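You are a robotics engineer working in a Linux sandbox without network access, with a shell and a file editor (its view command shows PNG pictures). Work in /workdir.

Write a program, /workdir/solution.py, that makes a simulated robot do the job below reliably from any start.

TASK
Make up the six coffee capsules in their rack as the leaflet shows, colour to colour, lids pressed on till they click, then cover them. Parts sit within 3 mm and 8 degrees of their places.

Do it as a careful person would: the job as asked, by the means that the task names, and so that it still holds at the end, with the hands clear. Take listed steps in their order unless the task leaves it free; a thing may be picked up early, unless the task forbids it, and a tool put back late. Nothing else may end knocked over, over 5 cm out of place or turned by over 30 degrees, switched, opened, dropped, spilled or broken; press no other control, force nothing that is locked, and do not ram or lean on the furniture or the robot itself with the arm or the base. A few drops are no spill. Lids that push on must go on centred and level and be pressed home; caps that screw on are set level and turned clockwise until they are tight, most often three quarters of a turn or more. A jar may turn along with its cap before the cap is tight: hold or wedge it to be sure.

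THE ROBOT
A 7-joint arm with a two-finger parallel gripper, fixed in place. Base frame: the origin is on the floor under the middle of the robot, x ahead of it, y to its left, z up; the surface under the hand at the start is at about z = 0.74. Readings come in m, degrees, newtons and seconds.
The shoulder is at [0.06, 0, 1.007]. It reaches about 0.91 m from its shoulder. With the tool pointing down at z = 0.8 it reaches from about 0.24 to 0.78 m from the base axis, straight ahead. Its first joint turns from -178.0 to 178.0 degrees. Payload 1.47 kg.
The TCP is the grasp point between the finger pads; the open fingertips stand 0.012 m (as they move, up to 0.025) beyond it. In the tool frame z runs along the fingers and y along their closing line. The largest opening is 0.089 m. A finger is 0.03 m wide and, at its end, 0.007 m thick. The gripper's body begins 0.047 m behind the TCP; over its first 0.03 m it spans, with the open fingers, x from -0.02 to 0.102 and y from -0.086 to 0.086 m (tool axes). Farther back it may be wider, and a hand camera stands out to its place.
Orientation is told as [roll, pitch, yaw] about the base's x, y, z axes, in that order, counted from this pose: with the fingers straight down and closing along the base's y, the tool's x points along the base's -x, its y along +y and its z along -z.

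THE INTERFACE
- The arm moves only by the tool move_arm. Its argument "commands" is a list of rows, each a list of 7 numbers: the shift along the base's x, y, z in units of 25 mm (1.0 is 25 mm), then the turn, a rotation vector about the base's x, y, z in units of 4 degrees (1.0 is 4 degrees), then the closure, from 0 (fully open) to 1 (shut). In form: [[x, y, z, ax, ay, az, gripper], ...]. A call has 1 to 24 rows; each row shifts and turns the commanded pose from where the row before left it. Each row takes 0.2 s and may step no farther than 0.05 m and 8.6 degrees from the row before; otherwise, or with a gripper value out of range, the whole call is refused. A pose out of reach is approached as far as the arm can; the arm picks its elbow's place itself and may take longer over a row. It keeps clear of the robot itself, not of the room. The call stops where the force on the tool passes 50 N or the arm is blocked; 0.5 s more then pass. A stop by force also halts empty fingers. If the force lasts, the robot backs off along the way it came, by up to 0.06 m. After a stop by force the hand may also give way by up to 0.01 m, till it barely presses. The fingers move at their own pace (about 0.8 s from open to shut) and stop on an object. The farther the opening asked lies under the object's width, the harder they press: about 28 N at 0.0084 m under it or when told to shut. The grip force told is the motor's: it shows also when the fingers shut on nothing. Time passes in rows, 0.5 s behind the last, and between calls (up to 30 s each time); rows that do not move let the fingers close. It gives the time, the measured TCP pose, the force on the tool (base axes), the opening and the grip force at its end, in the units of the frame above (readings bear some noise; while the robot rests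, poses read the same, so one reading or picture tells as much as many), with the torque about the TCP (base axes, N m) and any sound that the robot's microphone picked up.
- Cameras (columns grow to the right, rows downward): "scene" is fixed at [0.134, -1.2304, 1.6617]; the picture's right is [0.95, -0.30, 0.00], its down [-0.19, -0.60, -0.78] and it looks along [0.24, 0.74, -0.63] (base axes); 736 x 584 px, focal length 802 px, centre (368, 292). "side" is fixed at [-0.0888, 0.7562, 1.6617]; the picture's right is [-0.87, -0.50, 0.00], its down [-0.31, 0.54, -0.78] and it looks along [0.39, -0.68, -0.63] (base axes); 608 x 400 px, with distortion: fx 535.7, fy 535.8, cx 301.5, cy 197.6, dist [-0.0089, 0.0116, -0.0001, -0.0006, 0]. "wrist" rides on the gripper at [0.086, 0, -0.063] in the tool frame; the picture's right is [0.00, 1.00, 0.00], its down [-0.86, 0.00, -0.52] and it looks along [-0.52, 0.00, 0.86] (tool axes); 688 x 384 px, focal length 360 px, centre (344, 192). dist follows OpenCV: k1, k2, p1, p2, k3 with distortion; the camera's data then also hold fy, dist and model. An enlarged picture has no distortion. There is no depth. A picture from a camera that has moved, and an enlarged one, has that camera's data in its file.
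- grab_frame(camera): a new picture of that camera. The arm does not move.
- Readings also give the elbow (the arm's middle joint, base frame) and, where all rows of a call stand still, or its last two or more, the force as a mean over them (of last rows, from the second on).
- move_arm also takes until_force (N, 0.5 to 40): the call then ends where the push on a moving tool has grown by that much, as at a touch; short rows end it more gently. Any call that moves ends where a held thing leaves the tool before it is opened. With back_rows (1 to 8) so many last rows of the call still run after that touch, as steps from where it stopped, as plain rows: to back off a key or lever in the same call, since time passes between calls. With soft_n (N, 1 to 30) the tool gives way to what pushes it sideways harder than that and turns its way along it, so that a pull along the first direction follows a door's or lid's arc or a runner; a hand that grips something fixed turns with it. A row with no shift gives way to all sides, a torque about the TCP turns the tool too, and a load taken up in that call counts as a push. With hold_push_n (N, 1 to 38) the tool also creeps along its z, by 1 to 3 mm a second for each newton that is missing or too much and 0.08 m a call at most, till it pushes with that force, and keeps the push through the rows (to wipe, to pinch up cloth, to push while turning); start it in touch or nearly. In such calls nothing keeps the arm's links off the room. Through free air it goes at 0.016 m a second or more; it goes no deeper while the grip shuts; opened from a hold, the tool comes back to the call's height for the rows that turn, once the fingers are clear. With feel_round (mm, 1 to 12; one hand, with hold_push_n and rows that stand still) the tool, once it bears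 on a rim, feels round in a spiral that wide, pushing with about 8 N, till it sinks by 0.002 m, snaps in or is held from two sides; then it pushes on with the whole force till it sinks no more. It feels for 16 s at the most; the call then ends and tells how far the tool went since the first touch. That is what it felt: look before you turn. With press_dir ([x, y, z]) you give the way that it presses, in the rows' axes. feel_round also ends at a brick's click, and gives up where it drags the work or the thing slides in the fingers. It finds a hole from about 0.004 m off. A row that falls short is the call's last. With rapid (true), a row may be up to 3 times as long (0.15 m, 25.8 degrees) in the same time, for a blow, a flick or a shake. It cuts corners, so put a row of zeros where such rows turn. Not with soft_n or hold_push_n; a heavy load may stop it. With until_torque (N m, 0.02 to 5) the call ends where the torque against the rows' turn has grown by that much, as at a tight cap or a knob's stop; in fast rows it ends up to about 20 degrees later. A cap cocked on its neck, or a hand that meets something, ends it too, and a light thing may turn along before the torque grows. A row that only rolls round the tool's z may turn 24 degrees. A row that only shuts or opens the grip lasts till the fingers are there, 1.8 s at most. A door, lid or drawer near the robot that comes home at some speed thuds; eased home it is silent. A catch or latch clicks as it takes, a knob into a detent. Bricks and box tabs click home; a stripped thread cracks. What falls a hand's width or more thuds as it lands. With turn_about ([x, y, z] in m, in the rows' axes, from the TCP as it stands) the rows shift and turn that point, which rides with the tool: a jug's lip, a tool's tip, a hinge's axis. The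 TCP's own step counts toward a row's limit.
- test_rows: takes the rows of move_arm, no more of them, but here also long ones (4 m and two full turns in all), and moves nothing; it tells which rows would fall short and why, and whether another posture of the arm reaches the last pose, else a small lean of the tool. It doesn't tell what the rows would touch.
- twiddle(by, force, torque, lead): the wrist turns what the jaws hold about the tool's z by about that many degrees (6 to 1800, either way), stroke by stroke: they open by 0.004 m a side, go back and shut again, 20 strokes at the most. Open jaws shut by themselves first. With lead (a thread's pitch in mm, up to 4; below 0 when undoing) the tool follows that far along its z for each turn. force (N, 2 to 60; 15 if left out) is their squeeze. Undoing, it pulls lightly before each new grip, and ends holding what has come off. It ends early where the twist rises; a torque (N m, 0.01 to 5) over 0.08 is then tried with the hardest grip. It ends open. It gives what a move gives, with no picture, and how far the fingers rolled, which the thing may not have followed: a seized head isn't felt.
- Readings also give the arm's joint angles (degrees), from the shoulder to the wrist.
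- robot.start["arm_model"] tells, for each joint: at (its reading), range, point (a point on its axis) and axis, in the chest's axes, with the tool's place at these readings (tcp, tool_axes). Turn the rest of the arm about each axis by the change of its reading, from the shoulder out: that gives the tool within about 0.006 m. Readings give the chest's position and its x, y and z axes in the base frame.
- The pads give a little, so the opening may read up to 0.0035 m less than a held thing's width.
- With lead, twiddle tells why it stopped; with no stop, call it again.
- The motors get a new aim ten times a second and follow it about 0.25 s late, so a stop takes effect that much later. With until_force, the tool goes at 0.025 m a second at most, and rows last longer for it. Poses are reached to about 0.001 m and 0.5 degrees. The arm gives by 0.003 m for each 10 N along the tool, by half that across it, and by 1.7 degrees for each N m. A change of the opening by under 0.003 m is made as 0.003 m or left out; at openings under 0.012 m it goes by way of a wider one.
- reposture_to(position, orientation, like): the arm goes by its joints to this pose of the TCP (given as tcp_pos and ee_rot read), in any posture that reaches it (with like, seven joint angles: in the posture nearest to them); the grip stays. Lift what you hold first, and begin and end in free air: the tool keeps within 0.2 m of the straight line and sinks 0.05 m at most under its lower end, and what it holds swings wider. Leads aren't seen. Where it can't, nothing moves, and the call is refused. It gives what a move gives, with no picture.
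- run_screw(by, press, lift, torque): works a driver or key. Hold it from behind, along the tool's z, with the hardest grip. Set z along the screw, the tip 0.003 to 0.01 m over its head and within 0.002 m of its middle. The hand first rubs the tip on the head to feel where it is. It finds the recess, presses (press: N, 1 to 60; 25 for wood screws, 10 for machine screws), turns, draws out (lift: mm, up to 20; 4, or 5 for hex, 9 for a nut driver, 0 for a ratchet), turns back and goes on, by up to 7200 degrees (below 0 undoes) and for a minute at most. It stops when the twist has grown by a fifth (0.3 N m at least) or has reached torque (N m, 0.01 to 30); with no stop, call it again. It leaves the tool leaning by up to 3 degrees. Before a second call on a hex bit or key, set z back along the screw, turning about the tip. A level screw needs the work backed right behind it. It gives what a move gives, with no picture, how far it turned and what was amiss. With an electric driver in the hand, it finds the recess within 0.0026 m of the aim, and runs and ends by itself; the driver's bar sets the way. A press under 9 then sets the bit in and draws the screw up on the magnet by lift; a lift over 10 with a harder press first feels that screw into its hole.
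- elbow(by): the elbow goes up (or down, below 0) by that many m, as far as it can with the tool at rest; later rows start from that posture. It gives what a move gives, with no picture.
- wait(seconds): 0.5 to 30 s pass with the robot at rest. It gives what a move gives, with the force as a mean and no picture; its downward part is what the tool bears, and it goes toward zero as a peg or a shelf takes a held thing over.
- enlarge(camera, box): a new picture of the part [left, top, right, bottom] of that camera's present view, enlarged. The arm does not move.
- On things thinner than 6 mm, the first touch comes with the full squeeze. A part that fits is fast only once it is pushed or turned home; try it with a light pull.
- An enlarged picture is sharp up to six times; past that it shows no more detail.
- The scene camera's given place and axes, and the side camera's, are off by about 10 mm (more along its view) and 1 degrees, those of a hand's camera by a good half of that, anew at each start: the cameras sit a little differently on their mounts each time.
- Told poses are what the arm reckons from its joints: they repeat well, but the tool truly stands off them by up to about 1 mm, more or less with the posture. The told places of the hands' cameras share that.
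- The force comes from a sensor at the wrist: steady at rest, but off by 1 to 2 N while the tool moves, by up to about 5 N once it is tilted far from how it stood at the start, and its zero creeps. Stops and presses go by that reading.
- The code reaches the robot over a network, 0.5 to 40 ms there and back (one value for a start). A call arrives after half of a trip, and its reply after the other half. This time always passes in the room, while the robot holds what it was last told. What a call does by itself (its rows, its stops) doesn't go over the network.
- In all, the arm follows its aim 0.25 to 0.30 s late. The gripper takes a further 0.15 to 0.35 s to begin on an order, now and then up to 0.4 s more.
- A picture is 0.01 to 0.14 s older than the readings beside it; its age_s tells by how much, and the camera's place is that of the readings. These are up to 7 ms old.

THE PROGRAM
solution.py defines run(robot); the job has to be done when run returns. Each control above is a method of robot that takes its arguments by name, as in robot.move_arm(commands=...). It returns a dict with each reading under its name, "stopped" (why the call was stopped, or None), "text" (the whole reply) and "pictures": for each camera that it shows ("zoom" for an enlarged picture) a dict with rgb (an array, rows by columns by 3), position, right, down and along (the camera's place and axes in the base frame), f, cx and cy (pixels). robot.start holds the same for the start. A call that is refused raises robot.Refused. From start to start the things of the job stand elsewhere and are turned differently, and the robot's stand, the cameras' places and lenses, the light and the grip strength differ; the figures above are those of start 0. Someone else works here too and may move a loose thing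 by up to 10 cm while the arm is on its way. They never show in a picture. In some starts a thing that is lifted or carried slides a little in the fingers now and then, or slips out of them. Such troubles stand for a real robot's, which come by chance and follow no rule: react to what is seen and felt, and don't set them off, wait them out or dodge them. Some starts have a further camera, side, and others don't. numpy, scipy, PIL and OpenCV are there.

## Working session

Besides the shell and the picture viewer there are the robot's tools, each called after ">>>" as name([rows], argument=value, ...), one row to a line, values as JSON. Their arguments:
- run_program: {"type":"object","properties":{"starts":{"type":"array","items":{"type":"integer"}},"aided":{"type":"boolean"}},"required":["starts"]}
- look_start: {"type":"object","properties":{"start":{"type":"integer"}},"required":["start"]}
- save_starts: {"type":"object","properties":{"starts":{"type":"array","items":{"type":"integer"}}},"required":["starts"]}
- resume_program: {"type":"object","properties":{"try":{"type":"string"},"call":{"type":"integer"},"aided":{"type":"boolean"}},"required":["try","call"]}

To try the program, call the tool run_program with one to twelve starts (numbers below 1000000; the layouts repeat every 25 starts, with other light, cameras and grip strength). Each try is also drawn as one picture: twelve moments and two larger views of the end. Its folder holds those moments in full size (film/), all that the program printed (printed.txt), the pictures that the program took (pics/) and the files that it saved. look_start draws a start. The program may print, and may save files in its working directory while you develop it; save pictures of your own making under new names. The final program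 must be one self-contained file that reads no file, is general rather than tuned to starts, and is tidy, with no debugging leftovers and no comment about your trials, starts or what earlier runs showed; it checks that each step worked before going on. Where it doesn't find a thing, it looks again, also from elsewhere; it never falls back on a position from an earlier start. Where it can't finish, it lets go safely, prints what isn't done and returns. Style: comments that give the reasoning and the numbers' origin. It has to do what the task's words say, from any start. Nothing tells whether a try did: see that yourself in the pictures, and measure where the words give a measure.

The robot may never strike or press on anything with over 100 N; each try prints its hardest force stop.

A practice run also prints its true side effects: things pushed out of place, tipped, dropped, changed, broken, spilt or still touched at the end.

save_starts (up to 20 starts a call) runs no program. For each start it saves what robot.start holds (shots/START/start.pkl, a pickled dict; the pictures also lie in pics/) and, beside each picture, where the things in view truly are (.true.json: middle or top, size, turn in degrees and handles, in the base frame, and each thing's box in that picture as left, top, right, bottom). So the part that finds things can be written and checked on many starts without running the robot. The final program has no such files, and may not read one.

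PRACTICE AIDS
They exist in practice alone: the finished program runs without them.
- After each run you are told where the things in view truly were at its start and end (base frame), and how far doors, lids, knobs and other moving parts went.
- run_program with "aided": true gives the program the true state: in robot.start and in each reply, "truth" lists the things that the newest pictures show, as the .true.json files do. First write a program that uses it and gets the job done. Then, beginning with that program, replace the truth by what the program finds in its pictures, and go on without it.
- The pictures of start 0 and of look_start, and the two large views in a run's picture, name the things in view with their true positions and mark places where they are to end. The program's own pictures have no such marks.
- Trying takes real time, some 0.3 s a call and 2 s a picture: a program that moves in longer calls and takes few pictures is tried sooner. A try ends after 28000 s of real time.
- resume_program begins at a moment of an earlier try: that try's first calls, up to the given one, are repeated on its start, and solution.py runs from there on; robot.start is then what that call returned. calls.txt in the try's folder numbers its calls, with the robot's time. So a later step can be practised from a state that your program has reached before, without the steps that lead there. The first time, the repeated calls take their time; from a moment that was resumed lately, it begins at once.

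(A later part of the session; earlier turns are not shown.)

```bash
cd /workdir/dev && cat p1_head.py p2_vision.py
```

```text
"""Make up six coffee capsules in their rack, then put the cover over them.

The order is the leaflet's: all cups, all pads, all lids, the cover. Everything
is found with the wrist camera, whose mount is first calibrated on the rack's
printed rings. Each part is looked at before it is taken, measured again in the
fingers above its place, set down by feel and checked afterwards.

Lengths are in metres, angles in degrees unless a name says otherwise.
"""
from contextlib import suppress
from dataclasses import dataclass, replace
from functools import cached_property
from itertools import chain, combinations, permutations, product

import cv2
import numpy as np
from scipy.ndimage import gaussian_filter1d, map_coordinates
from scipy.optimize import least_squares
from scipy.sparse import coo_matrix
from scipy.sparse.csgraph import dijkstra
from scipy.spatial import ConvexHull, cKDTree
from scipy.spatial.transform import Rotation

# ---------------------------------------------------------------------------
# The things of the job. Sizes are measured in calibrated close-up pictures.
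# ---------------------------------------------------------------------------

COLOURS = ("red", "gold", "teal")
NOMINAL_TABLE = 0.74            # from the robot's description; a touch refines it

# The rack's frame: origin in the middle of the metal block's top, y along the
# three colours, the labels toward -x.
HOLES = np.array([[x, y, 0.0] for y in (-0.066, 0.0, 0.066) for x in (-0.030, 0.030)])
HOLE_RADIUS, RING_RADIUS = 0.0185, 0.0251
BLOCK_HALF = (0.0575, 0.0955)
BLOCK_TOP = 0.0222              # above the table
HOLE_DEPTH = 0.012              # the holes end on the wooden base
BASE_X, BASE_HALF_Y = (-0.089, 0.069), 0.107
LABEL_X, LABEL_HALF = -0.0773, (0.009, 0.029)   # on the base, before each row

# The cover's frame: origin in the middle of its lower rim, y along its length.
COVER_HALF = (0.0623, 0.1003)
COVER_HEIGHT, KNOB_TOP = 0.0367, 0.058

# The leaflet's frame: origin in the middle of its foot, x away from the reader.
LEAFLET_HALF, LEAFLET_LENGTH, LEAFLET_SLOPE = 0.21, 0.30, np.radians(65)


@dataclass(frozen=True)
class Kind:
    """A part with a round body to grip. Its frame has the origin under its foot and z along its axis."""
    name: str
    radius: float
    body: tuple                 # the heights between which that body lies
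    painted: tuple              # (radius, height) of the circles where its wall's colour is seen to end
    disc: float                 # radius of the disc on its top, 0 for none
    solids: tuple               # (radius, low, high, surface) of cylinders that look like it
    tips: float                 # how far above its foot the fingertips end
    squeeze: float              # the opening asked lies so far under its width
    mouth: float                # the rim that it has to pass, above the rack's top
    seat: float                 # where its foot comes to rest, above the rack's top

    @property
    def width(self):
        return 2 * self.radius

    @property
    def middle(self):
        return UP * sum(self.body) / 2


# A cup sinks 12 mm into the rack, so the fingers stay above that. A pad has to
# enter its cup before the fingers meet the rim. A lid is held as low as can be.
# A squeeze of 4 mm is the gentlest that still holds, 9 mm the gripper's hardest.
CUP = Kind("cup", 0.0165, (0.0, 0.026), ((0.0164, 0.0005), (0.0161, 0.0255)), 0.0,
           ((0.0163, 0.0, 0.026, "paint"), (0.0145, 0.025, 0.0261, "hollow")),
           tips=0.015, squeeze=0.004, mouth=0.0, seat=-HOLE_DEPTH)
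PAD = Kind("pad", 0.0125, (0.0, 0.019), ((0.0125, 0.0038), (0.0124, 0.0147)), 0.008,
           ((0.0125, 0.0038, 0.0147, "paint"), (0.0123, 0.002, 0.017, "paper"),
            (0.011, 0.0, 0.019, "paper"), (0.008, -0.0001, 0.0191, "paint")),
           tips=0.011, squeeze=0.004, mouth=0.014, seat=-0.0087)
LID = Kind("lid", 0.020, (0.0, 0.010), ((0.020, 0.0002), (0.0195, 0.0098)), 0.0112,
           ((0.020, 0.0, 0.010, "paint"), (0.0112, 0.009, 0.0101, "foil")),
           tips=0.002, squeeze=0.004, mouth=0.014, seat=0.0092)
COVER = Kind("cover", 0.012, (COVER_HEIGHT, KNOB_TOP), ((0.0118, 0.0435), (0.0118, 0.0565)), 0.0,
             ((0.012, 0.0425, KNOB_TOP, "paint"),),
             tips=COVER_HEIGHT + 0.004, squeeze=0.009, mouth=0.0, seat=-HOLE_DEPTH)

UP = np.array([0.0, 0.0, 1.0])
SHOULDER = np.array([0.06, 0.0, 1.007])


def turn(axis, degrees):
    return cv2.Rodrigues(np.eye(3)["xyz".index(axis)] * np.radians(degrees))[0]


def heading(vector):
    return float(np.degrees(np.arctan2(vector[1], vector[0])))


def azimuth(point):
    return heading(point - SHOULDER)


def distance(one, other):
    """How far apart points are, seen from above."""
    return np.linalg.norm((one - other)[..., :2], axis=-1)


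def wrap(degrees, period=360.0):
    return (degrees + period / 2) % period - period / 2


def ramp(values, low, high):
    return np.clip((values - low) / (high - low), 0.0, 1.0)


def circle(count):
    """Level unit vectors, evenly spread."""
    angles = (np.arange(count) + 0.5) * 2 * np.pi / count
    return np.column_stack([np.cos(angles), np.sin(angles), np.zeros(count)])


def lattice(*axes):
    return np.stack(np.meshgrid(*axes, indexing="ij"), -1).reshape(-1, len(axes))


def outside(*excesses):
    """The distance from a solid, given how far points lie beyond each pair of its faces."""
    excess = np.stack(excesses, -1)
    return np.linalg.norm(excess.clip(0), axis=-1) + excess.max(-1).clip(max=0)


def from_box(points, low, high):
    return outside(*np.maximum(np.subtract(low, points), points - high).T)


def from_cylinder(points, radius, height):
    return outside(np.hypot(points[:, 0], points[:, 1]) - radius, np.abs(points[:, 2] - height / 2) - height / 2)


@dataclass(frozen=True, eq=False)
class Pose:
    """A frame: its origin, and its axes as columns."""
    origin: np.ndarray
    axes: np.ndarray

    @staticmethod
    def level(x, y, z, yaw=0.0):
        return Pose(np.array([x, y, z], float), turn("z", yaw))

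    @property
    def yaw(self):
        return heading(self.axes[:, 0])

    @property
    def tilt(self):
        return float(np.degrees(np.arccos(np.clip(self.axes[2, 2], -1, 1))))

    def out(self, points):
        """From this frame to the one it stands in."""
        return np.asarray(points) @ self.axes.T + self.origin

    def into(self, points):
        return (np.asarray(points) - self.origin) @ self.axes

    def __matmul__(self, inner):
        return Pose(self.out(inner.origin), self.axes @ inner.axes)

    def inverse(self):
        return Pose(self.into(np.zeros(3)), self.axes.T)

    def nudged(self, change):
        """Shifted and turned (radians) along its own axes."""
        return self @ Pose(np.asarray(change[:3]), cv2.Rodrigues(np.array(change[3:6], float))[0])


# ---------------------------------------------------------------------------
# Pictures
# ---------------------------------------------------------------------------

BEIGE = np.array([172.0, 157.0, 124.0])     # the table top, until its tint is measured
SHADES = (*COLOURS, "wood", "pale", "dark")


class View:
    """A wrist picture with the camera's corrected pose and its colour maps.

    Colours are judged as log ratios against the table top, which takes out the
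    exposure and the colour cast. In (warm, yellow) the paints lie at about red
    (0.85, -0.1), gold (0.2, 0.6), teal (-0.7, -0.25); the knob at (0.16, 0.2);
    paper, metal and the clear cover between (-0.03, -0.05) and (-0.06, -0.15).
    """

    def __init__(self, picture, mount, tint, fingertip=None):
        self.picture = picture  #DBG
        told = np.column_stack([picture["right"], picture["down"], picture["along"]])
        self.told = Pose(np.array(picture["position"], float), Rotation.from_matrix(told).as_matrix())
        self.camera = self.told.nudged(mount)
        self.rgb = np.asarray(picture["rgb"], np.float32)
        self.tint = np.asarray(tint, np.float32)
        self.focal = picture["f"]
        self.centre = np.array([picture["cx"], picture["cy"]])
        self.size = np.array(self.rgb.shape[1::-1])
        self.finger_row = self.size[1] if fingertip is None else self.project(fingertip)[1]

    def project(self, points, camera=None):
        local = (camera or self.camera).into(points)
        return local[..., :2] / np.maximum(local[..., 2:], 1e-3) * self.focal + self.centre

    def rays(self, pixels):
        local = np.concatenate([(pixels - self.centre) / self.focal, np.ones_like(pixels[..., :1])], -1)
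        return local @ self.camera.axes.T

    def on_plane(self, pixel, z):
        """Where a pixel's ray meets the level plane at z; None if it never does."""
        ray = self.rays(pixel)
        return self.camera.origin + ray * (z - self.camera.origin[2]) / ray[2] if ray[2] < -0.1 else None

    def contains(self, pixels, margin=1.0):
        return ((pixels > margin) & (pixels < self.size - margin)).all(-1)

    def shows(self, point, radius):
        """Whether a ball lies whole in the picture, above the fingers."""
        pixel, size = self.project(point), radius * self.pixels_per_metre(point)
        return self.contains(pixel, size) and pixel[1] + size < self.finger_row

    def pixels_per_metre(self, point):
        return self.focal / max(self.camera.into(point)[2], 0.02)

    @staticmethod
    def sample(image, pixels):
        if image.ndim == 3:
            return np.stack([View.sample(image[..., k], pixels) for k in range(3)], -1)
        return map_coordinates(image, [pixels[..., 1] - 0.5, pixels[..., 0] - 0.5], order=1, mode="nearest")

    def read(self, image, points):
        return self.sample(image, self.project(points))

    def tones(self, blur):
        """Warmth, yellowness and lightness, all zero on the bare table."""
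        # The offset of 5 % keeps the grain of dark pixels from looking coloured.
        logs = np.log(cv2.GaussianBlur(self.rgb, (0, 0), blur) / self.tint + 0.05)
        warm, yellow, light = logs[..., 0] - logs[..., 1], logs[..., 1] - logs[..., 2], logs[..., 1]
        table = (np.hypot(warm, yellow) < 0.04) & (light > -0.5)
        return warm, yellow, light - (np.median(light[table]) if table.mean() > 0.02 else 0.0)

    @cached_property
    def maps(self):
        """For each paint and material, from 0 to 1, how surely a pixel shows it."""
        warm, yellow, _ = self.tones(0.5)
        maps = {"red": ramp(warm - np.maximum(yellow, 0), 0.22, 0.42),
                "gold": ramp(yellow - 0.4 * np.abs(warm), 0.19, 0.35),
                "teal": ramp(-warm - 0.3 * np.abs(yellow), 0.12, 0.28)}
        plain = np.clip(1 - sum(maps.values()), 0, 1)
        # The tints of the pale materials need more smoothing.
        warm, yellow, light = self.tones(1.2)
        wood = plain * ramp(np.hypot(warm - 0.18, yellow - 0.22), 0.16, 0.08) * ramp(light, -1.2, -0.9)
        lit = ramp(light, -1.3, -0.9)
        grey = ramp(-(warm + yellow), 0.03, 0.08) * ramp(warm, -0.25, -0.15)
        return {**maps, "wood": wood, "pale": (plain - wood) * lit, "dark": (plain - wood) * (1 - lit),
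                "table": ramp(np.hypot(warm, yellow), 0.06, 0.03) * ramp(light, -0.5, -0.3),
                "clear": grey * ramp(light, -0.9, -0.7),
                "paper": grey * ramp(light, -0.25, -0.05)}


# ---------------------------------------------------------------------------
# Fitting outlines to edges
# ---------------------------------------------------------------------------

@dataclass
class Outline:
    """Points of a thing's frame at which a map should fall from 1 to 0."""
    points: np.ndarray
    tangents: np.ndarray
    inner: np.ndarray           # for each point, one on the side where the map is 1

    @staticmethod
    def join(pieces):
        return Outline(*(np.vstack([np.broadcast_to(piece[k], piece[0].shape) for piece in pieces])
                         for k in range(3)))

    def only(self, keep):
        return Outline(self.points[keep], self.tangents[keep], self.inner[keep])

    def moved(self, pose):
        return Outline(pose.out(self.points), self.tangents @ pose.axes.T, pose.out(self.inner))

    def in_picture(self, view, pose):
        """Its pixels, and the unit normals there that point away from the inner side."""
        pixels = view.project(pose.out(self.points))
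        along = view.project(pose.out(self.points + 1e-4 * self.tangents)) - pixels
        normals = along[:, ::-1] * [1, -1] / np.linalg.norm(along, axis=1, keepdims=True).clip(1e-9)
        side = ((pixels - view.project(pose.out(self.inner))) * normals).sum(1)
        return pixels, normals * np.where(side < 0, -1.0, 1.0)[:, None]


def find_edges(view, image, pose, outline, reach):
    """Search across an outline for its edges: (points, edge pixels, normals).

    The map picks the right edge; the plain colour step beside it gives its place
    to a fraction of a pixel, free of the map's thresholds.
    """
    pixels, normals = outline.in_picture(view, pose)
    span = max(reach * view.pixels_per_metre(pose.origin), 2.0) + 2.0
    steps = np.arange(-span, span + 0.01, 0.5)
    lines = pixels[:, None] + normals[:, None] * steps[:, None]
    fall = -gaussian_filter1d(view.sample(image, lines), 2.0, axis=1, order=1, mode="nearest")
    best = (fall * (1 - 0.5 * (steps / span) ** 2))[:, 4:-4].argmax(1) + 4
    rows = np.arange(len(best))
    found = (fall[rows, best] > 0.06) & view.contains(lines[rows, best], 2.5)

    colours = view.sample(view.rgb, lines)
    step = colours[rows, best - 4] - colours[rows, best + 4]
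    slope = -gaussian_filter1d((colours * step[:, None]).sum(-1), 1.4, axis=1, order=1, mode="nearest")
    peak = np.where(np.abs(np.arange(len(steps)) - best[:, None]) <= 3, slope, -np.inf).argmax(1)
    left, middle, right = (slope[rows, peak + k] for k in (-1, 0, 1))
    shift = np.clip(0.5 * (left - right) / np.minimum(left - 2 * middle + right, -1e-6), -1, 1)
    edges = pixels + normals * (steps[peak] + 0.5 * shift)[:, None]
    return outline.points[found], edges[found], normals[found]


def fit_pose(views, pose, outlines, slack, reaches):
    """Move a pose until its outlines lie on the pictures' edges.

    outlines(view, pose) lists (map, Outline) pairs. slack tells how far the pose
    may be off along and about (radians) its own axes; zero holds that freedom.
    reaches are the search widths, coarse to fine. Gives the pose and the share
    of the outline that ended within a pixel of an edge.
    """
    slack = np.asarray(slack, float)
    basis = np.diag(slack)[slack > 0]
    first, state, share = pose, np.zeros(len(basis)), 0.0
    for reach in reaches:
        sought = [(view, *pair) for view in views for pair in outlines(view, pose)]
        found = [(view, *find_edges(view, image, pose, outline, reach)) for view, image, outline in sought]

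        def misses(trial):
            moved = first.nudged(trial @ basis)
            return np.concatenate([((view.project(moved.out(points)) - edges) * normals).sum(1)
< truncated lines 341-347 >
...for _ in range(4):
            miss = misses(state)
            slopes = np.column_stack([(misses(state + 0.01 * unit) - miss) / 0.01 for unit in np.eye(len(state))])
            weighted = slopes.T / (1 + (miss / tolerated) ** 2)
            state = state - np.linalg.solve(weighted @ slopes + np.eye(len(state)), weighted @ miss + state)
        pose = first.nudged(state @ basis)
        visible = sum(view.contains(view.project(pose.out(outline.points))).sum() for view, _, outline in sought)
        share = (np.abs(misses(state)) < 1.0).sum() / max(visible, 1)
    return pose, share


def contrast(view, pose, pairs, offset=0.0015):
    """How fully the maps are 1 just inside the outlines and 0 just outside: 1 at best."""
    steps = []
    for image, outline in pairs:
        pixels, normals = outline.in_picture(view, pose)
        across = normals * max(offset * view.pixels_per_metre(pose.origin), 1.5)
        step = view.sample(image, pixels - across) - view.sample(image, pixels + across)
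        steps.append(step * view.contains(pixels))
    return float(np.concatenate(steps).mean())


def round_outline(kind, eye):
    """The edges of a part's colour, as seen from the point eye of its frame."""
    out = circle(40)
    round_about = np.cross(UP, out)
    wall_seen = out @ eye > kind.radius
    (_, low), (_, high) = kind.painted
    pieces = []
    for (radius, z), end_seen in zip(kind.painted, (eye[2] < low, eye[2] > high)):
        rim = out * radius + UP * z
        if kind is PAD:         # a band between plain ends
            keep = out @ eye > kind.radius + 0.25 * np.hypot(*eye[:2])
            pieces.append((rim[keep], round_about[keep], out[keep] * kind.radius + UP * (low + high) / 2))
        else:                   # painted all over, so only the silhouette shows
            keep = wall_seen != end_seen
            pieces.append((rim[keep], round_about[keep], kind.middle))
    away = np.hypot(*eye[:2])
    if away > 0.4 * abs(eye[2] - low):
        grazing = np.degrees(np.arccos(min(kind.radius / away, 1.0)))
        heights = np.arange(low + 0.002, high - 0.001, 0.004)[:, None]
        for side in (-1, 1):
            flank = turn("z", heading(eye) + side * grazing)[:, 0] * kind.painted[1][0]
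            pieces.append((flank + UP * heights, UP, UP * heights))
    top = UP * kind.body[1]
    if kind.disc and eye[2] > top[2] + 0.25 * away:
        pieces.append((out * kind.disc + top, round_about, out * kind.disc * (0.5 if kind is PAD else 1.5) + top))
    return Outline.join(pieces)


def cover_outline(eye, sure):
    """The cover's silhouette: a wall's upper edge, or its lower one where its outside shows.

    A wall seen from outside is so clear that its edge is not a sure one.
    """
    pieces = []
    for axis in (0, 1):
        across, along = np.eye(3)[axis], np.eye(3)[1 - axis]
        length = COVER_HALF[1 - axis] - 0.006
        for side in (-1, 1):
            wall_seen = side * eye[axis] > COVER_HALF[axis]
            if not (sure and wall_seen):
                level = UP * (0.0 if wall_seen else COVER_HEIGHT)
                edge = side * COVER_HALF[axis] * across + np.arange(-length, length, 0.008)[:, None] * along
                pieces.append((edge + level, along, level))
    return Outline.join(pieces)


# ---------------------------------------------------------------------------
# Parts, and finding those that stand on the table
# ---------------------------------------------------------------------------

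SAME_SPOT = 0.022               # two parts on the table cannot be nearer than a pad's width


@dataclass(eq=False)
class Part:
    kind: Kind
    colour: str                 # "wood" for the cover, by its knob
    pose: Pose
    score: float = 1.0          # how well it matched the picture
    standing: bool = True       # upright on the table, ready to be taken to its place

    def __str__(self):
        return "cover" if self.kind is COVER else f"{self.colour} {self.kind.name}"

    @property
    def sort(self):
        return self.kind, self.colour

    @property
    def middle(self):
        return self.pose.out(self.kind.middle)

    @property
    def hull(self):
        """Points on its outside, in its own frame."""
        if self.kind is not COVER:
            return np.vstack([circle(12) * self.kind.radius + UP * z for z in self.kind.body])
        # Where the cover is known by its knob alone, it may be turned any way.
        corner = circle(24) * np.hypot(*COVER_HALF)
        rim = np.clip(corner * 2, [*np.negative(COVER_HALF), 0], [*COVER_HALF, 0]) if self.standing else corner
        return np.vstack([rim, rim + UP * COVER_HEIGHT])

    def gaps(self, points):
        """How far these points are from it."""
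        local = self.pose.into(points)
        gaps = from_cylinder(local, self.kind.radius, self.kind.body[1])
        if self.kind is COVER:
            return np.minimum(gaps, from_box(local, self.hull.min(0), self.hull.max(0)))
        return gaps

    def outlines(self, view, pose):
        eye = pose.into(view.camera.origin)
        pairs = [(view.maps[self.colour], round_outline(self.kind, eye))]
        return pairs + [(view.maps["clear"], cover_outline(eye, sure=True))] if self.kind is COVER else pairs

    def is_gone_from(self, view):
        """Whether a picture shows bare table at its spot. That its colour is missing may be mere gloss."""
        wall = self.pose.out(circle(12) * 0.7 * self.kind.radius + self.kind.middle)
        colour, table = (view.read(view.maps[name], wall).mean() for name in (self.colour, "table"))
        return view.shows(self.middle, self.kind.radius) and colour < 0.1 and table > 0.4


def patches(view, image, z, least, most):
    """The centre pixels of a map's patches whose area on the plane z is within limits (m^2)."""
    _, _, stats, centres = cv2.connectedComponentsWithStats((image > 0.5).astype(np.uint8))
    for area, centre in zip(stats[1:, cv2.CC_STAT_AREA], centres[1:] + 0.5):
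        point = view.on_plane(centre, z)
        if point is not None and area >= 12 and least < area / view.pixels_per_metre(point) ** 2 < most:
            yield centre


def find_parts(view, table, wanted):
    """The cups, pads and lids that stand upright on the table, at the points that wanted() allows."""
    guesses = []
    for colour in COLOURS:
        # From half a pad's disc up to two lids.
        for centre in patches(view, view.maps[colour], table + 0.012, 6e-5, 3e-3):
            if not wanted(view.on_plane(centre, table + 0.012)):
                continue
            # A pad's patch is either its disc or its band.
            for kind, z in ((CUP, 0.014), (LID, 0.006), (PAD, 0.019), (PAD, 0.0)):
                part = Part(kind, colour, Pose.level(*view.on_plane(centre, table + z)[:2], table))
                part.pose, _ = fit_pose([view], part.pose, part.outlines, (0.01, 0.01, 0, 0, 0, 0),
                                        (0.007, 0.003, 0.0015))
                part.score = contrast(view, part.pose, part.outlines(view, part.pose))
                guesses.append(part)
    found = []
    for part in sorted(guesses, key=lambda part: -part.score):
        if part.score > 0.55 and all(distance(part.middle, other.middle) > SAME_SPOT for other in found):
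            found.append(part)
    return found


def find_cover(view, floor):
    """The cover that rests at the height floor, by its wooden knob and its outline; None if it is not seen."""
    def clearness(pose, offset):
        walls = cover_outline(pose.into(view.camera.origin), sure=False)
        return contrast(view, pose, [(view.maps["clear"], walls)], offset)

    found = []
    for centre in patches(view, view.maps["wood"], floor + KNOB_TOP, 2e-4, 1.2e-3):
        knob = view.on_plane(centre, floor + KNOB_TOP - 0.008)
        guesses = [Pose.level(*knob[:2], floor, yaw) for yaw in range(0, 180, 5)]
        cover = Part(COVER, "wood", max(guesses, key=lambda pose: clearness(pose, 0.012)))
        cover.pose, _ = fit_pose([view], cover.pose, cover.outlines, (0.005, 0.005, 0, 0, 0, 0.1), (0.01, 0.005, 0.002))
        # Reflections in its top hide part of the outline, so half the contrast counts as full.
        cover.score = min(2 * clearness(cover.pose, 0.003), 1.0)
        found.append(cover)
    return max((cover for cover in found if cover.score > 0.55), key=lambda cover: cover.score, default=None)


# ---------------------------------------------------------------------------
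# The rack and the leaflet
# ---------------------------------------------------------------------------

def ring_outlines(rows, filled):
    """The outer edges of the six rings; if filled, less what capsules would hide."""
    def outlines(view, pose):
        eye, out, pairs = pose.into(view.camera.origin), circle(36), []
        for index, hole in enumerate(HOLES):
            ring = Outline.join([(hole + out * RING_RADIUS, np.cross(UP, out), hole)])
            if filled:
                sight = ring.points + (eye - ring.points) * np.array([0.006, 0.012, 0.018])[:, None, None] / eye[2]
                gaps = np.linalg.norm((sight[:, :, None] - HOLES)[..., :2], axis=-1)
                ring = ring.only(gaps.min((0, 2)) > LID.radius + 0.003)
            pairs.append((view.maps[rows[index // 2]], ring))
        return pairs
    return outlines


def find_rack(view, top, orders, filled=False):
    """The best rack in a picture: (score, pose, colours of the rows).

    Any two patches of one colour that lie a hole's pitch apart may be a row.
    """
    best = (0.0, None, None)
    for colour in COLOURS:
        spots = [view.on_plane(centre, top) for centre in patches(view, view.maps[colour], top, 4e-4, 3e-3)]
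        for one, other in combinations(spots, 2):
            middle, across = (one + other) / 2, other - one
            if abs(np.linalg.norm(across) - 2 * HOLES[1, 0]) > 0.009:
                continue
            row = Pose.level(*middle, heading(across * np.sign(across @ (middle - SHOULDER))))
            for rows in orders:
                outlines = ring_outlines(rows, filled)
                pose = row @ Pose.level(0, -HOLES[2 * rows.index(colour), 1], 0)
                pose, _ = fit_pose([view], pose, outlines, (0.01, 0.01, 0.01, 0, 0, 0.1), (0.008, 0.004, 0.002))
                best = max(best, (contrast(view, pose, outlines(view, pose)), pose, rows), key=lambda found: found[0])
    return best


def calibrate(pictures, tint, top, rows):
    """The camera's mount error and the rack's pose, from pictures all round it.

    The rack stands still while the hand turns, so one correction of the mount
    has to bring the rings of all pictures to the same place. The block's top,
    known from a touch, fixes the camera's place along the tool.
    """
    sightings = []
    for picture in pictures:
        view = View(picture, np.zeros(6), tint)
        score, pose, _ = find_rack(view, top, [rows])
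        if score > 0.35:
            outlines = ring_outlines(rows, False)
            pose, _ = fit_pose([view], pose, outlines, (0.01, 0.01, 0.01, 0.03, 0.03, 0.03), (0.003, 0.0015))
            found = [find_edges(view, image, pose, ring, 0.001) for image, ring in outlines(view, pose)]
            sightings.append((view, pose, *(np.vstack(column) for column in zip(*found))))
    if len(sightings) < 4:
        return None

    def misses(state):
        rack, mount = Pose.level(state[0], state[1], top, state[2]), state[3:]
        pixels = [((view.project(rack.out(points), view.told.nudged(mount)) - edges) * normals).sum(1)
                  for view, _, points, edges, normals in sightings]
        # The mount is told to be off by some 6 mm and 0.6 degrees.
        return np.concatenate([*pixels, mount[:3] / 0.006, mount[3:] / 0.01])

    first = sightings[0][1]
    fit = least_squares(misses, [*first.origin[:2], first.yaw, *np.zeros(6)], loss="soft_l1", f_scale=0.5,
                        x_scale=[1e-3, 1e-3, 0.3, 1e-3, 1e-3, 1e-3, 3e-3, 3e-3, 3e-3])
    CAL.append((len(sightings), np.median(np.abs(fit.fun))))  #DBG
    if np.median(np.abs(fit.fun)) > 1.5:
        return None
    return fit.x[3:], Pose.level(fit.x[0], fit.x[1], top, fit.x[2])


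def table_tint(picture):
    """The commonest of a picture's beige colours."""
    rgb = cv2.blur(np.asarray(picture["rgb"], np.float32), (5, 5))[::4, ::4].reshape(-1, 3) + 1.0
    ratios = -np.diff(np.log(rgb / BEIGE))
    beige = (np.abs(ratios) < 0.15).all(1) & (rgb[:, 1] > 0.6 * BEIGE[1])
    if beige.mean() < 0.05:
        return BEIGE
    counts, *bounds = np.histogram2d(*ratios[beige].T, bins=15, range=[(-0.15, 0.15)] * 2)
    peak = np.unravel_index(cv2.blur(counts, (2, 2)).argmax(), counts.shape)
    near = np.linalg.norm(ratios - [bounds[k][peak[k]] for k in (0, 1)], axis=1) < 0.04
    return np.median(rgb[beige & near], axis=0)


def leaflet_outlines(view, pose):
    """Its foot and the lower half of its sides."""
    rising, sideways = np.array([np.cos(LEAFLET_SLOPE), 0, np.sin(LEAFLET_SLOPE)]), np.array([0.0, 1.0, 0.0])
    foot = np.linspace(-0.95, 0.95, 30)[:, None] * LEAFLET_HALF * sideways
    spine = np.linspace(0.02, 0.5, 15)[:, None] * LEAFLET_LENGTH * rising
    sides = [(spine + side * LEAFLET_HALF * sideways, rising, spine) for side in (-1, 1)]
    return [(1 - view.maps["table"], Outline.join([(foot, sideways, foot + 0.02 * rising), *sides]))]


def find_leaflet(views, table, around):
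    """The leaflet's pose, or None. Its foot is the one long line with table before and paper behind."""
    cell = 0.005
    steps = np.arange(-150, 151) * cell
    ground = lattice(around[0] + steps, around[1] + steps, [table])
    votes, seen = np.zeros(len(ground)), np.zeros(len(ground))
    for view in views:
        pixels = view.project(ground)
        paper, bare = (view.sample(view.maps[name], pixels) * view.contains(pixels) for name in ("paper", "table"))
        votes += paper - bare
        seen += paper + bare
    plan = (votes / (seen + 0.5)).reshape(len(steps), -1).astype(np.float32)
    patch = lattice(steps[95:-95], steps[95:-95], [0.0])
    best = (0.0, None)
    for yaw in azimuth(around) + np.arange(-90, 91, 2):
        behind, aside, _ = Pose.level(0, 0, 0, yaw).into(patch).T
        inside = (behind > 0) & (behind < 0.04) & (np.abs(aside) < LEAFLET_HALF)
        border = (np.abs(behind - 0.005) < 0.035) & (np.abs(aside) < LEAFLET_HALF + 0.04) & ~inside
        kernel = (inside / inside.sum() - border / border.sum()).reshape(len(steps) - 190, -1) / 2
        match = cv2.filter2D(plan, -1, kernel, borderType=cv2.BORDER_CONSTANT)
        best = max(best, (match.max(), Pose.level(*ground[match.argmax()], yaw)), key=lambda found: found[0])
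    CAL.append(best[0])  #DBG
    if best[0] < 0.4:
        return None
    return fit_pose(views, best[1], leaflet_outlines, (0.01, 0.01, 0, 0, 0, 0.05), (0.015, 0.008, 0.004))[0]


CAL = []  #DBG
```

```bash
cd /workdir/dev && cat p3_hand.py p4_scene.py
```

```text
# ---------------------------------------------------------------------------
# The hand
# ---------------------------------------------------------------------------

WIDEST = 0.0889
FINGERS_DOWN = np.diag([-1.0, 1.0, -1.0])
LEANS = range(-30, 71, 10)      # beyond these the camera or the wrist comes down on the table
TRAVEL_HEIGHT = 0.068           # the lowest point on a journey clears the knob, the tallest loose thing


class Trouble(Exception):
    """A step did not work out; the message says what was seen or felt."""


def finger_reach(gap):
    """How far the fingertips stand beyond the TCP, from touches at these openings."""
    return float(np.interp(gap, [0.0, 0.025, 0.033, 0.040, 0.049, 0.058, 0.071, 0.089],
                           [0.025, 0.0255, 0.0253, 0.0244, 0.0232, 0.022, 0.019, 0.013]))


def hand_points(gap):
    """Points on the hand's outside, in the tool frame."""
    tip, half, width = finger_reach(gap), gap / 2, np.linspace(-0.015, 0.015, 5)
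    sides = np.array([-1.0, 1.0])
    return np.vstack([
        lattice(width, np.outer(sides, [half, half + 0.007]).ravel(), [tip + 0.001, tip - 0.008]),
        lattice(width, sides * (half + 0.016), [tip - 0.015, tip - 0.028]),
        lattice(width[::2], sides * (half + 0.030), [-0.012]),                  # the linkage
        lattice(width[::2], sides * (half + 0.045), [-0.025, -0.05]),
        lattice([-0.02, 0.02], np.linspace(-0.07, 0.07, 5), [-0.05, -0.08]),    # the body
        lattice([0.05, 0.075, 0.105], sides * 0.018, [-0.047, -0.08]),          # the camera
        lattice([-0.055], sides * 0.04, [-0.09, -0.14]),                        # the box at its back
        *(circle(8) * 0.055 - UP * back for back in (0.12, 0.19, 0.26))])       # the wrist


@dataclass(frozen=True, eq=False)
class Stance:
    """A pose of the tool whose closing line is level.

    A lean above zero swings the fingers toward the camera's side.
    """
    point: np.ndarray
    yaw: float
    lean: float = 0.0

    @staticmethod
    def of(pose):
        yaw = heading(pose.axes[:, 1]) - 90
        along = turn("z", -yaw) @ pose.axes[:, 2]
        return Stance(pose.origin, yaw, float(np.degrees(np.arctan2(-along[0], -along[2]))))

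    @staticmethod
    def from_polar(bearing, radius, z, swing, lean=0.0):
        return Stance(Pose.level(*SHOULDER[:2], z, bearing).out([radius, 0, 0]), bearing + swing, lean)

    @property
    def polar(self):
        """The same round the shoulder. At a swing of 180 the camera is outermost and the last joint at 0."""
        bearing = azimuth(self.point)
        return np.array([bearing, distance(self.point, SHOULDER), self.point[2], (self.yaw - bearing) % 360, self.lean])

    @cached_property
    def pose(self):
        return Pose(self.point, turn("z", self.yaw) @ turn("y", self.lean) @ FINGERS_DOWN)

    @property
    def reachable(self):
        """By the arm model, the wrist bends 0.247 behind the TCP and 0.076 off its axis.

        That point can be from 0.134 to 0.645 away from the shoulder. A leaning hand
        turns the elbow aside, and the arm must not be folded so tightly then.
        """
        x, y, z = self.pose.into(SHOULDER)
        _, radius, _, swing, lean = self.polar
        span = np.hypot(np.hypot(x, y) - 0.076, z + 0.247)
        return 0.134 + 0.0015 * abs(lean) < span < 0.636 and radius > 0.185 and 30 <= swing <= 330

    def within_reach(self):
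        """The nearest reachable stance at the same bearing and height."""
        bearing, radius, z, swing, lean = self.polar
        moved = (Stance.from_polar(bearing, radius + change, z, np.clip(swing, 31, 329), lean)
                 for change in sorted(np.arange(-60, 61) * 0.005, key=abs))
        return next((stance for stance in moved if stance.reachable), self)

    def is_near(self, other, apart=0.002, degrees=1.0):
        turned = np.hypot(wrap(self.yaw - other.yaw), self.lean - other.lean)
        return np.linalg.norm(self.point - other.point) < apart and turned < degrees

    def shifted(self, by):
        return replace(self, point=self.point + by)

    def turned(self, by, about):
        return Stance(about + turn("z", by) @ (self.point - about), self.yaw + by, self.lean)

    def backed(self, by):
        return self.shifted(-by * self.pose.axes[:, 2])

    def way_to(self, goal, stride):
        """Stances in even steps round the shoulder: clear of the robot and of the wrist's stop."""
        change = goal.polar - self.polar
        arc = np.radians(change[0]) * max(self.polar[1], goal.polar[1])
        # A row may turn by 8.6 degrees.
        count = max(np.linalg.norm([arc, *change[1:3]]) / stride, np.hypot(change[0] + change[3], change[4]) / 8.0)
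        return [Stance.from_polar(*(self.polar + change * share))
                for share in np.linspace(0, 1, int(count) + 2)[1:]]


def pinch(part, yaw, lean, aside):
    """The stance that holds a standing part, that far aside from the middle of the fingers."""
    kind, tips = part.kind, part.kind.tips
    if lean:
        # Leaning fingers dip with one corner, so they take it near that corner, 2 mm above what is below.
        aside = -0.009 * min(lean / 20, 1)
        tips = kind.body[0] + 0.002 + (0.015 + aside) * np.sin(np.radians(lean))
    stance = Stance(part.pose.out(UP * tips), yaw, lean)
    return stance.shifted(-stance.pose.axes @ [aside, 0, finger_reach(kind.width)])


def clasp(part, yaw, lean, aside, overlap):
    """The stance in which the fingers reach that far over the flanks of a part, however it lies."""
    stance = Stance(part.middle, yaw, lean)
    flank = np.ptp(part.kind.body) / 2 * abs(stance.pose.axes[:, 2] @ part.pose.axes[:, 2])
    return stance.shifted(-stance.pose.axes @ [aside, 0, finger_reach(part.kind.width) + flank - overlap])


def righting_lean(kind, held):
    """The lean at which a part, held as it is, comes upright. A pad may stand on either end."""
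    axis = held.axes[:, 2]
    lean = float(np.degrees(np.arctan2(axis[0], -axis[2])))
    # Of the ways round, the one nearest to the middle of the leans that the hand can take.
    middle = (LEANS[0] + LEANS[-1]) / 2
    return middle + wrap(lean - middle, 180 if kind is PAD else 360)


def tilt_left(kind, held):
    """How far from upright a part, held as it is, stays at the best lean."""
    lean = righting_lean(kind, held)
    return max(LEANS[0] - lean, lean - LEANS[-1], 0.0)


def upright(load, foot, yaw):
    """The stance in which a held part stands upright with its foot at that point."""
    stance = Stance(foot, yaw, righting_lean(load.kind, load.pose))
    return stance.shifted(-stance.pose.axes @ load.pose.origin)
# ---------------------------------------------------------------------------
# What is known of the table
# ---------------------------------------------------------------------------

@dataclass(eq=False)
class Place:
    """Where one part belongs; spot is in the rack's frame."""
    kind: Kind
    colour: str
    spot: np.ndarray
    filled: bool = False
    clicked: bool = False

    @property
    def sort(self):
        return self.kind, self.colour


class Scene:
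    def __init__(self, rack, rows):
        self.table = NOMINAL_TABLE
        self.rack, self.rows = rack, rows
        self.leaflet = self.field = None
        self.loose = []                         # the parts that are not in their places yet
        # In the leaflet's order. A row's far hole comes first, so that no part passes over a finished one.
        self.places = [Place(kind, rows[index // 2], HOLES[index])
                       for kind in (CUP, PAD, LID) for index in (1, 3, 5, 0, 2, 4)]
        self.places.append(Place(COVER, "wood", np.zeros(3)))

    # -- The parts -------------------------------------------------------------

    def open_places(self, sort):
        return [place for place in self.places if place.sort == sort and not place.filled]

    def waiting(self, sort):
        """The loose parts of a kind and colour; if more seem to be there than can be, the surest."""
        parts = sorted((part for part in self.loose if part.sort == sort), key=lambda part: -part.score)
        return parts[:len(self.open_places(sort))]

    def lacks(self, sort):
        return len(self.waiting(sort)) < len(self.open_places(sort))

    def seated(self, place):
        """The part as it would sit in that place."""
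        return Part(place.kind, place.colour, self.rack @ Pose.level(*place.spot[:2], place.kind.seat))

    @property
    def placed(self):
        return [self.seated(place) for place in self.places if place.filled]

    def doubt_below(self, place):
        """If a pad or a lid does not fit, what it should rest on may sit badly, and is to be found anew."""
        for other in self.places:
            if (place.kind, other.kind) in ((PAD, CUP), (LID, PAD)) and distance(other.spot, place.spot) < 0.001:
                other.filled = False

    def update(self, view, seen):
        """Take over the standing parts that a picture shows, and forget those that it shows to be gone."""
        self.loose = [part for part in self.loose if not part.is_gone_from(view)]
        for part in seen:
            rivals = [other for other in self.loose if distance(part.middle, other.middle) < SAME_SPOT]
            # What was examined from three sides, or told from another kind more surely, is known better.
            if all(other.standing and (other.sort == part.sort or other.score < part.score) for other in rivals):
                self.loose = [part] + [other for other in self.loose if other not in rivals]

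    def place_of(self, part):
        """The open place in which a part sits, or None."""
        # The task's 3 mm and 8 degrees. A pad is seen less well in its cup, but has no room to sit badly so deep.
        off, tilt = (0.006, 25) if part.kind is PAD else (0.003, 8)
        return next((place for place in self.open_places(part.sort) if part.pose.tilt < tilt
                     and np.linalg.norm(part.middle - self.seated(place).middle) < off), None)

    def admit(self, part):
        """Take over a part that has been examined: it may have come to rest in its place by itself."""
        self.loose = [other for other in self.loose
                      if other.colour != part.colour or np.linalg.norm(other.middle - part.middle) > SAME_SPOT / 2]
        place = self.place_of(part)
        if place:
            place.filled = True
            return
        on_table = abs(part.middle[2] - part.kind.middle[2] - self.table) < 0.003
        part.standing = on_table and part.pose.tilt < 8
        if part.standing:
            part.pose = Pose.level(*part.middle[:2], self.table)
        elif on_table and part.pose.tilt > 150:
            # So low it can only be flat on its head, though its plain underside shows that poorly.
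            part.pose = Pose.level(*part.middle[:2], self.table + part.kind.body[1]) @ Pose(np.zeros(3), turn("x", 180))
        self.loose.append(part)

    # -- The table top ---------------------------------------------------------

    def mark_field(self):
        """Wherever things stand, and between them, there is table."""
        corners = self.rack.out(lattice(BASE_X, (-BASE_HALF_Y, BASE_HALF_Y), [0.0]))
        self.field = ConvexHull(np.vstack([corners, *(part.pose.out(part.hull) for part in self.loose)])[:, :2])

    def within_field(self, points):
        """How far points lie inside the field's border."""
        return -(points[..., :2] @ self.field.equations[:, :2].T + self.field.equations[:, 2]).max(-1)

    def ground(self, cell):
        """Points on the table, over the field and a little beyond."""
        spans = [np.arange(low - 0.1, high + 0.1, cell) for low, high in zip(self.field.min_bound, self.field.max_bound)]
        points = lattice(*spans, [self.table])
        return points[self.within_field(points) > -0.1]

    def is_in_front(self, point):
        """Whether a part could be there: within reach, and not where the leaflet is."""
        x, y, _ = self.leaflet.into(point) if self.leaflet else (-1, 0, 0)
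        return distance(point, SHOULDER) < 0.92 and (x < 0 or abs(y) > LEAFLET_HALF)

    def is_open_table(self, point):
        x, y, _ = self.rack.into(point)
        return self.is_in_front(point) and not (BASE_X[0] < x < BASE_X[1] and abs(y) < BASE_HALF_Y)

    # -- Keeping clear ---------------------------------------------------------

    def gaps(self, points, besides=None):
        """How far each point is from anything but the table top and the part besides."""
        local = self.rack.into(points)
        # The robot's column is some 0.13 thick.
        gaps = [distance(points, SHOULDER) - 0.09,
                from_box(local, (BASE_X[0], -BASE_HALF_Y, -1), (BASE_X[1], BASE_HALF_Y, -HOLE_DEPTH)),
                from_box(local, (-BLOCK_HALF[0], -BLOCK_HALF[1], -1), (*BLOCK_HALF, 0))]
        gaps += [part.gaps(points) for part in self.loose + self.placed if part is not besides]
        if self.leaflet:
            x, y, z = self.leaflet.into(points).T
            sine, cosine = np.sin(LEAFLET_SLOPE), np.cos(LEAFLET_SLOPE)
            gaps.append(outside(z * cosine - x * sine, np.abs(y) - LEAFLET_HALF, z - LEAFLET_LENGTH * sine) - 0.003)
        return np.min(gaps, axis=0)

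    def room(self, stances, shape, besides=None):
        """The least gap of a shape in the tool frame at these stances; below zero if one is out of reach."""
        if not all(stance.reachable for stance in stances):
            return -1.0
        return self.gaps(np.vstack([stance.pose.out(shape) for stance in stances]), besides).min()

    def route(self, start, goal, shape):
        """The corners of a clear way: up, across and down; if need be higher, or nearer the robot."""
        def room_between(here, there):
            return self.room([here, *here.way_to(there, 0.015)], shape)

        hang = max(end.point[2] - end.pose.out(shape)[:, 2].min() for end in (start, goal))
        lowest = max(start.point[2], goal.point[2], self.table + TRAVEL_HEIGHT + hang)
        inner = min(start.polar[1], goal.polar[1])
        # No leg needs more room than the end that it touches has.
        ends = [min(self.gaps(end.pose.out(shape)).min(), 0.015) - 0.002 for end in (start, goal)]
        for rise in (0.0, 0.04, 0.1, 0.2):
            for widest in (np.inf, inner, max(inner - 0.1, 0.3)):
                corners = [Stance.from_polar(bearing, min(radius, widest), lowest + rise, swing, lean)
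                           for bearing, radius, _, swing, lean in (start.polar, goal.polar)] + [goal]
                legs = [leg for leg in zip([start] + corners, corners, (ends[0], max(min(ends), 0.0), ends[1]))
                        if not leg[0].is_near(leg[1])]
                if all(room_between(here, there) >= needed for here, there, needed in legs):
                    return [there for _, there, _ in legs]
        raise Trouble("there is no clear way")

    def track(self, start, goal, part):
        """Stances from start to goal that carry a part over bare table as far as can be.

        What falls on the table stays upright. What falls on other things tips
        over, and in a wrong cup or off the table it is lost.
        """
        cell = 0.012
        ground = self.ground(cell)
        risk = 0.15 + ramp(self.gaps(ground) - part.kind.radius, 0.02, 0.0)
        risk += 3 * ramp(self.within_field(ground), 0.02, -0.02)
        risk += 3 * ramp(distance(ground, SHOULDER), *np.add(max(start.polar[1], goal.polar[1], 0.66), (0.0, 0.02)))
        for place in self.places:
            if place.kind is part.kind and place not in self.open_places(part.sort):
                risk += 3 * ramp(distance(ground, self.rack.out(place.spot)), 0.04, 0.02)

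        one, other = cKDTree(ground).query_pairs(2.3 * cell, output_type="ndarray").T
        costs = distance(ground[one], ground[other]) * (risk[one] + risk[other])
        first, last = (distance(ground, end.point).argmin() for end in (start, goal))
        _, nexts = dijkstra(coo_matrix((costs, (one, other)), shape=[len(ground)] * 2).tocsr(),
                            directed=False, indices=last, return_predecessors=True)
        nodes = [first]
        while nexts[nodes[-1]] >= 0:
            nodes.append(nexts[nodes[-1]])

        path = np.vstack([start.point, gaussian_filter1d(ground[nodes], 0.7, axis=0, mode="nearest")[1:-1], goal.point])
        gone = np.append(0, np.cumsum(distance(path[1:], path[:-1]) + 1e-9))
        stances = []
        for share in np.linspace(0, 1, int(gone[-1] / 0.027) + 2)[1:]:
            _, _, z, swing, lean = start.polar + (goal.polar - start.polar) * share
            point = np.array([*(np.interp(share * gone[-1], gone, path[:, k]) for k in (0, 1)), z])
            stances.append(Stance(point, azimuth(point) + swing, lean))
        return stances
```

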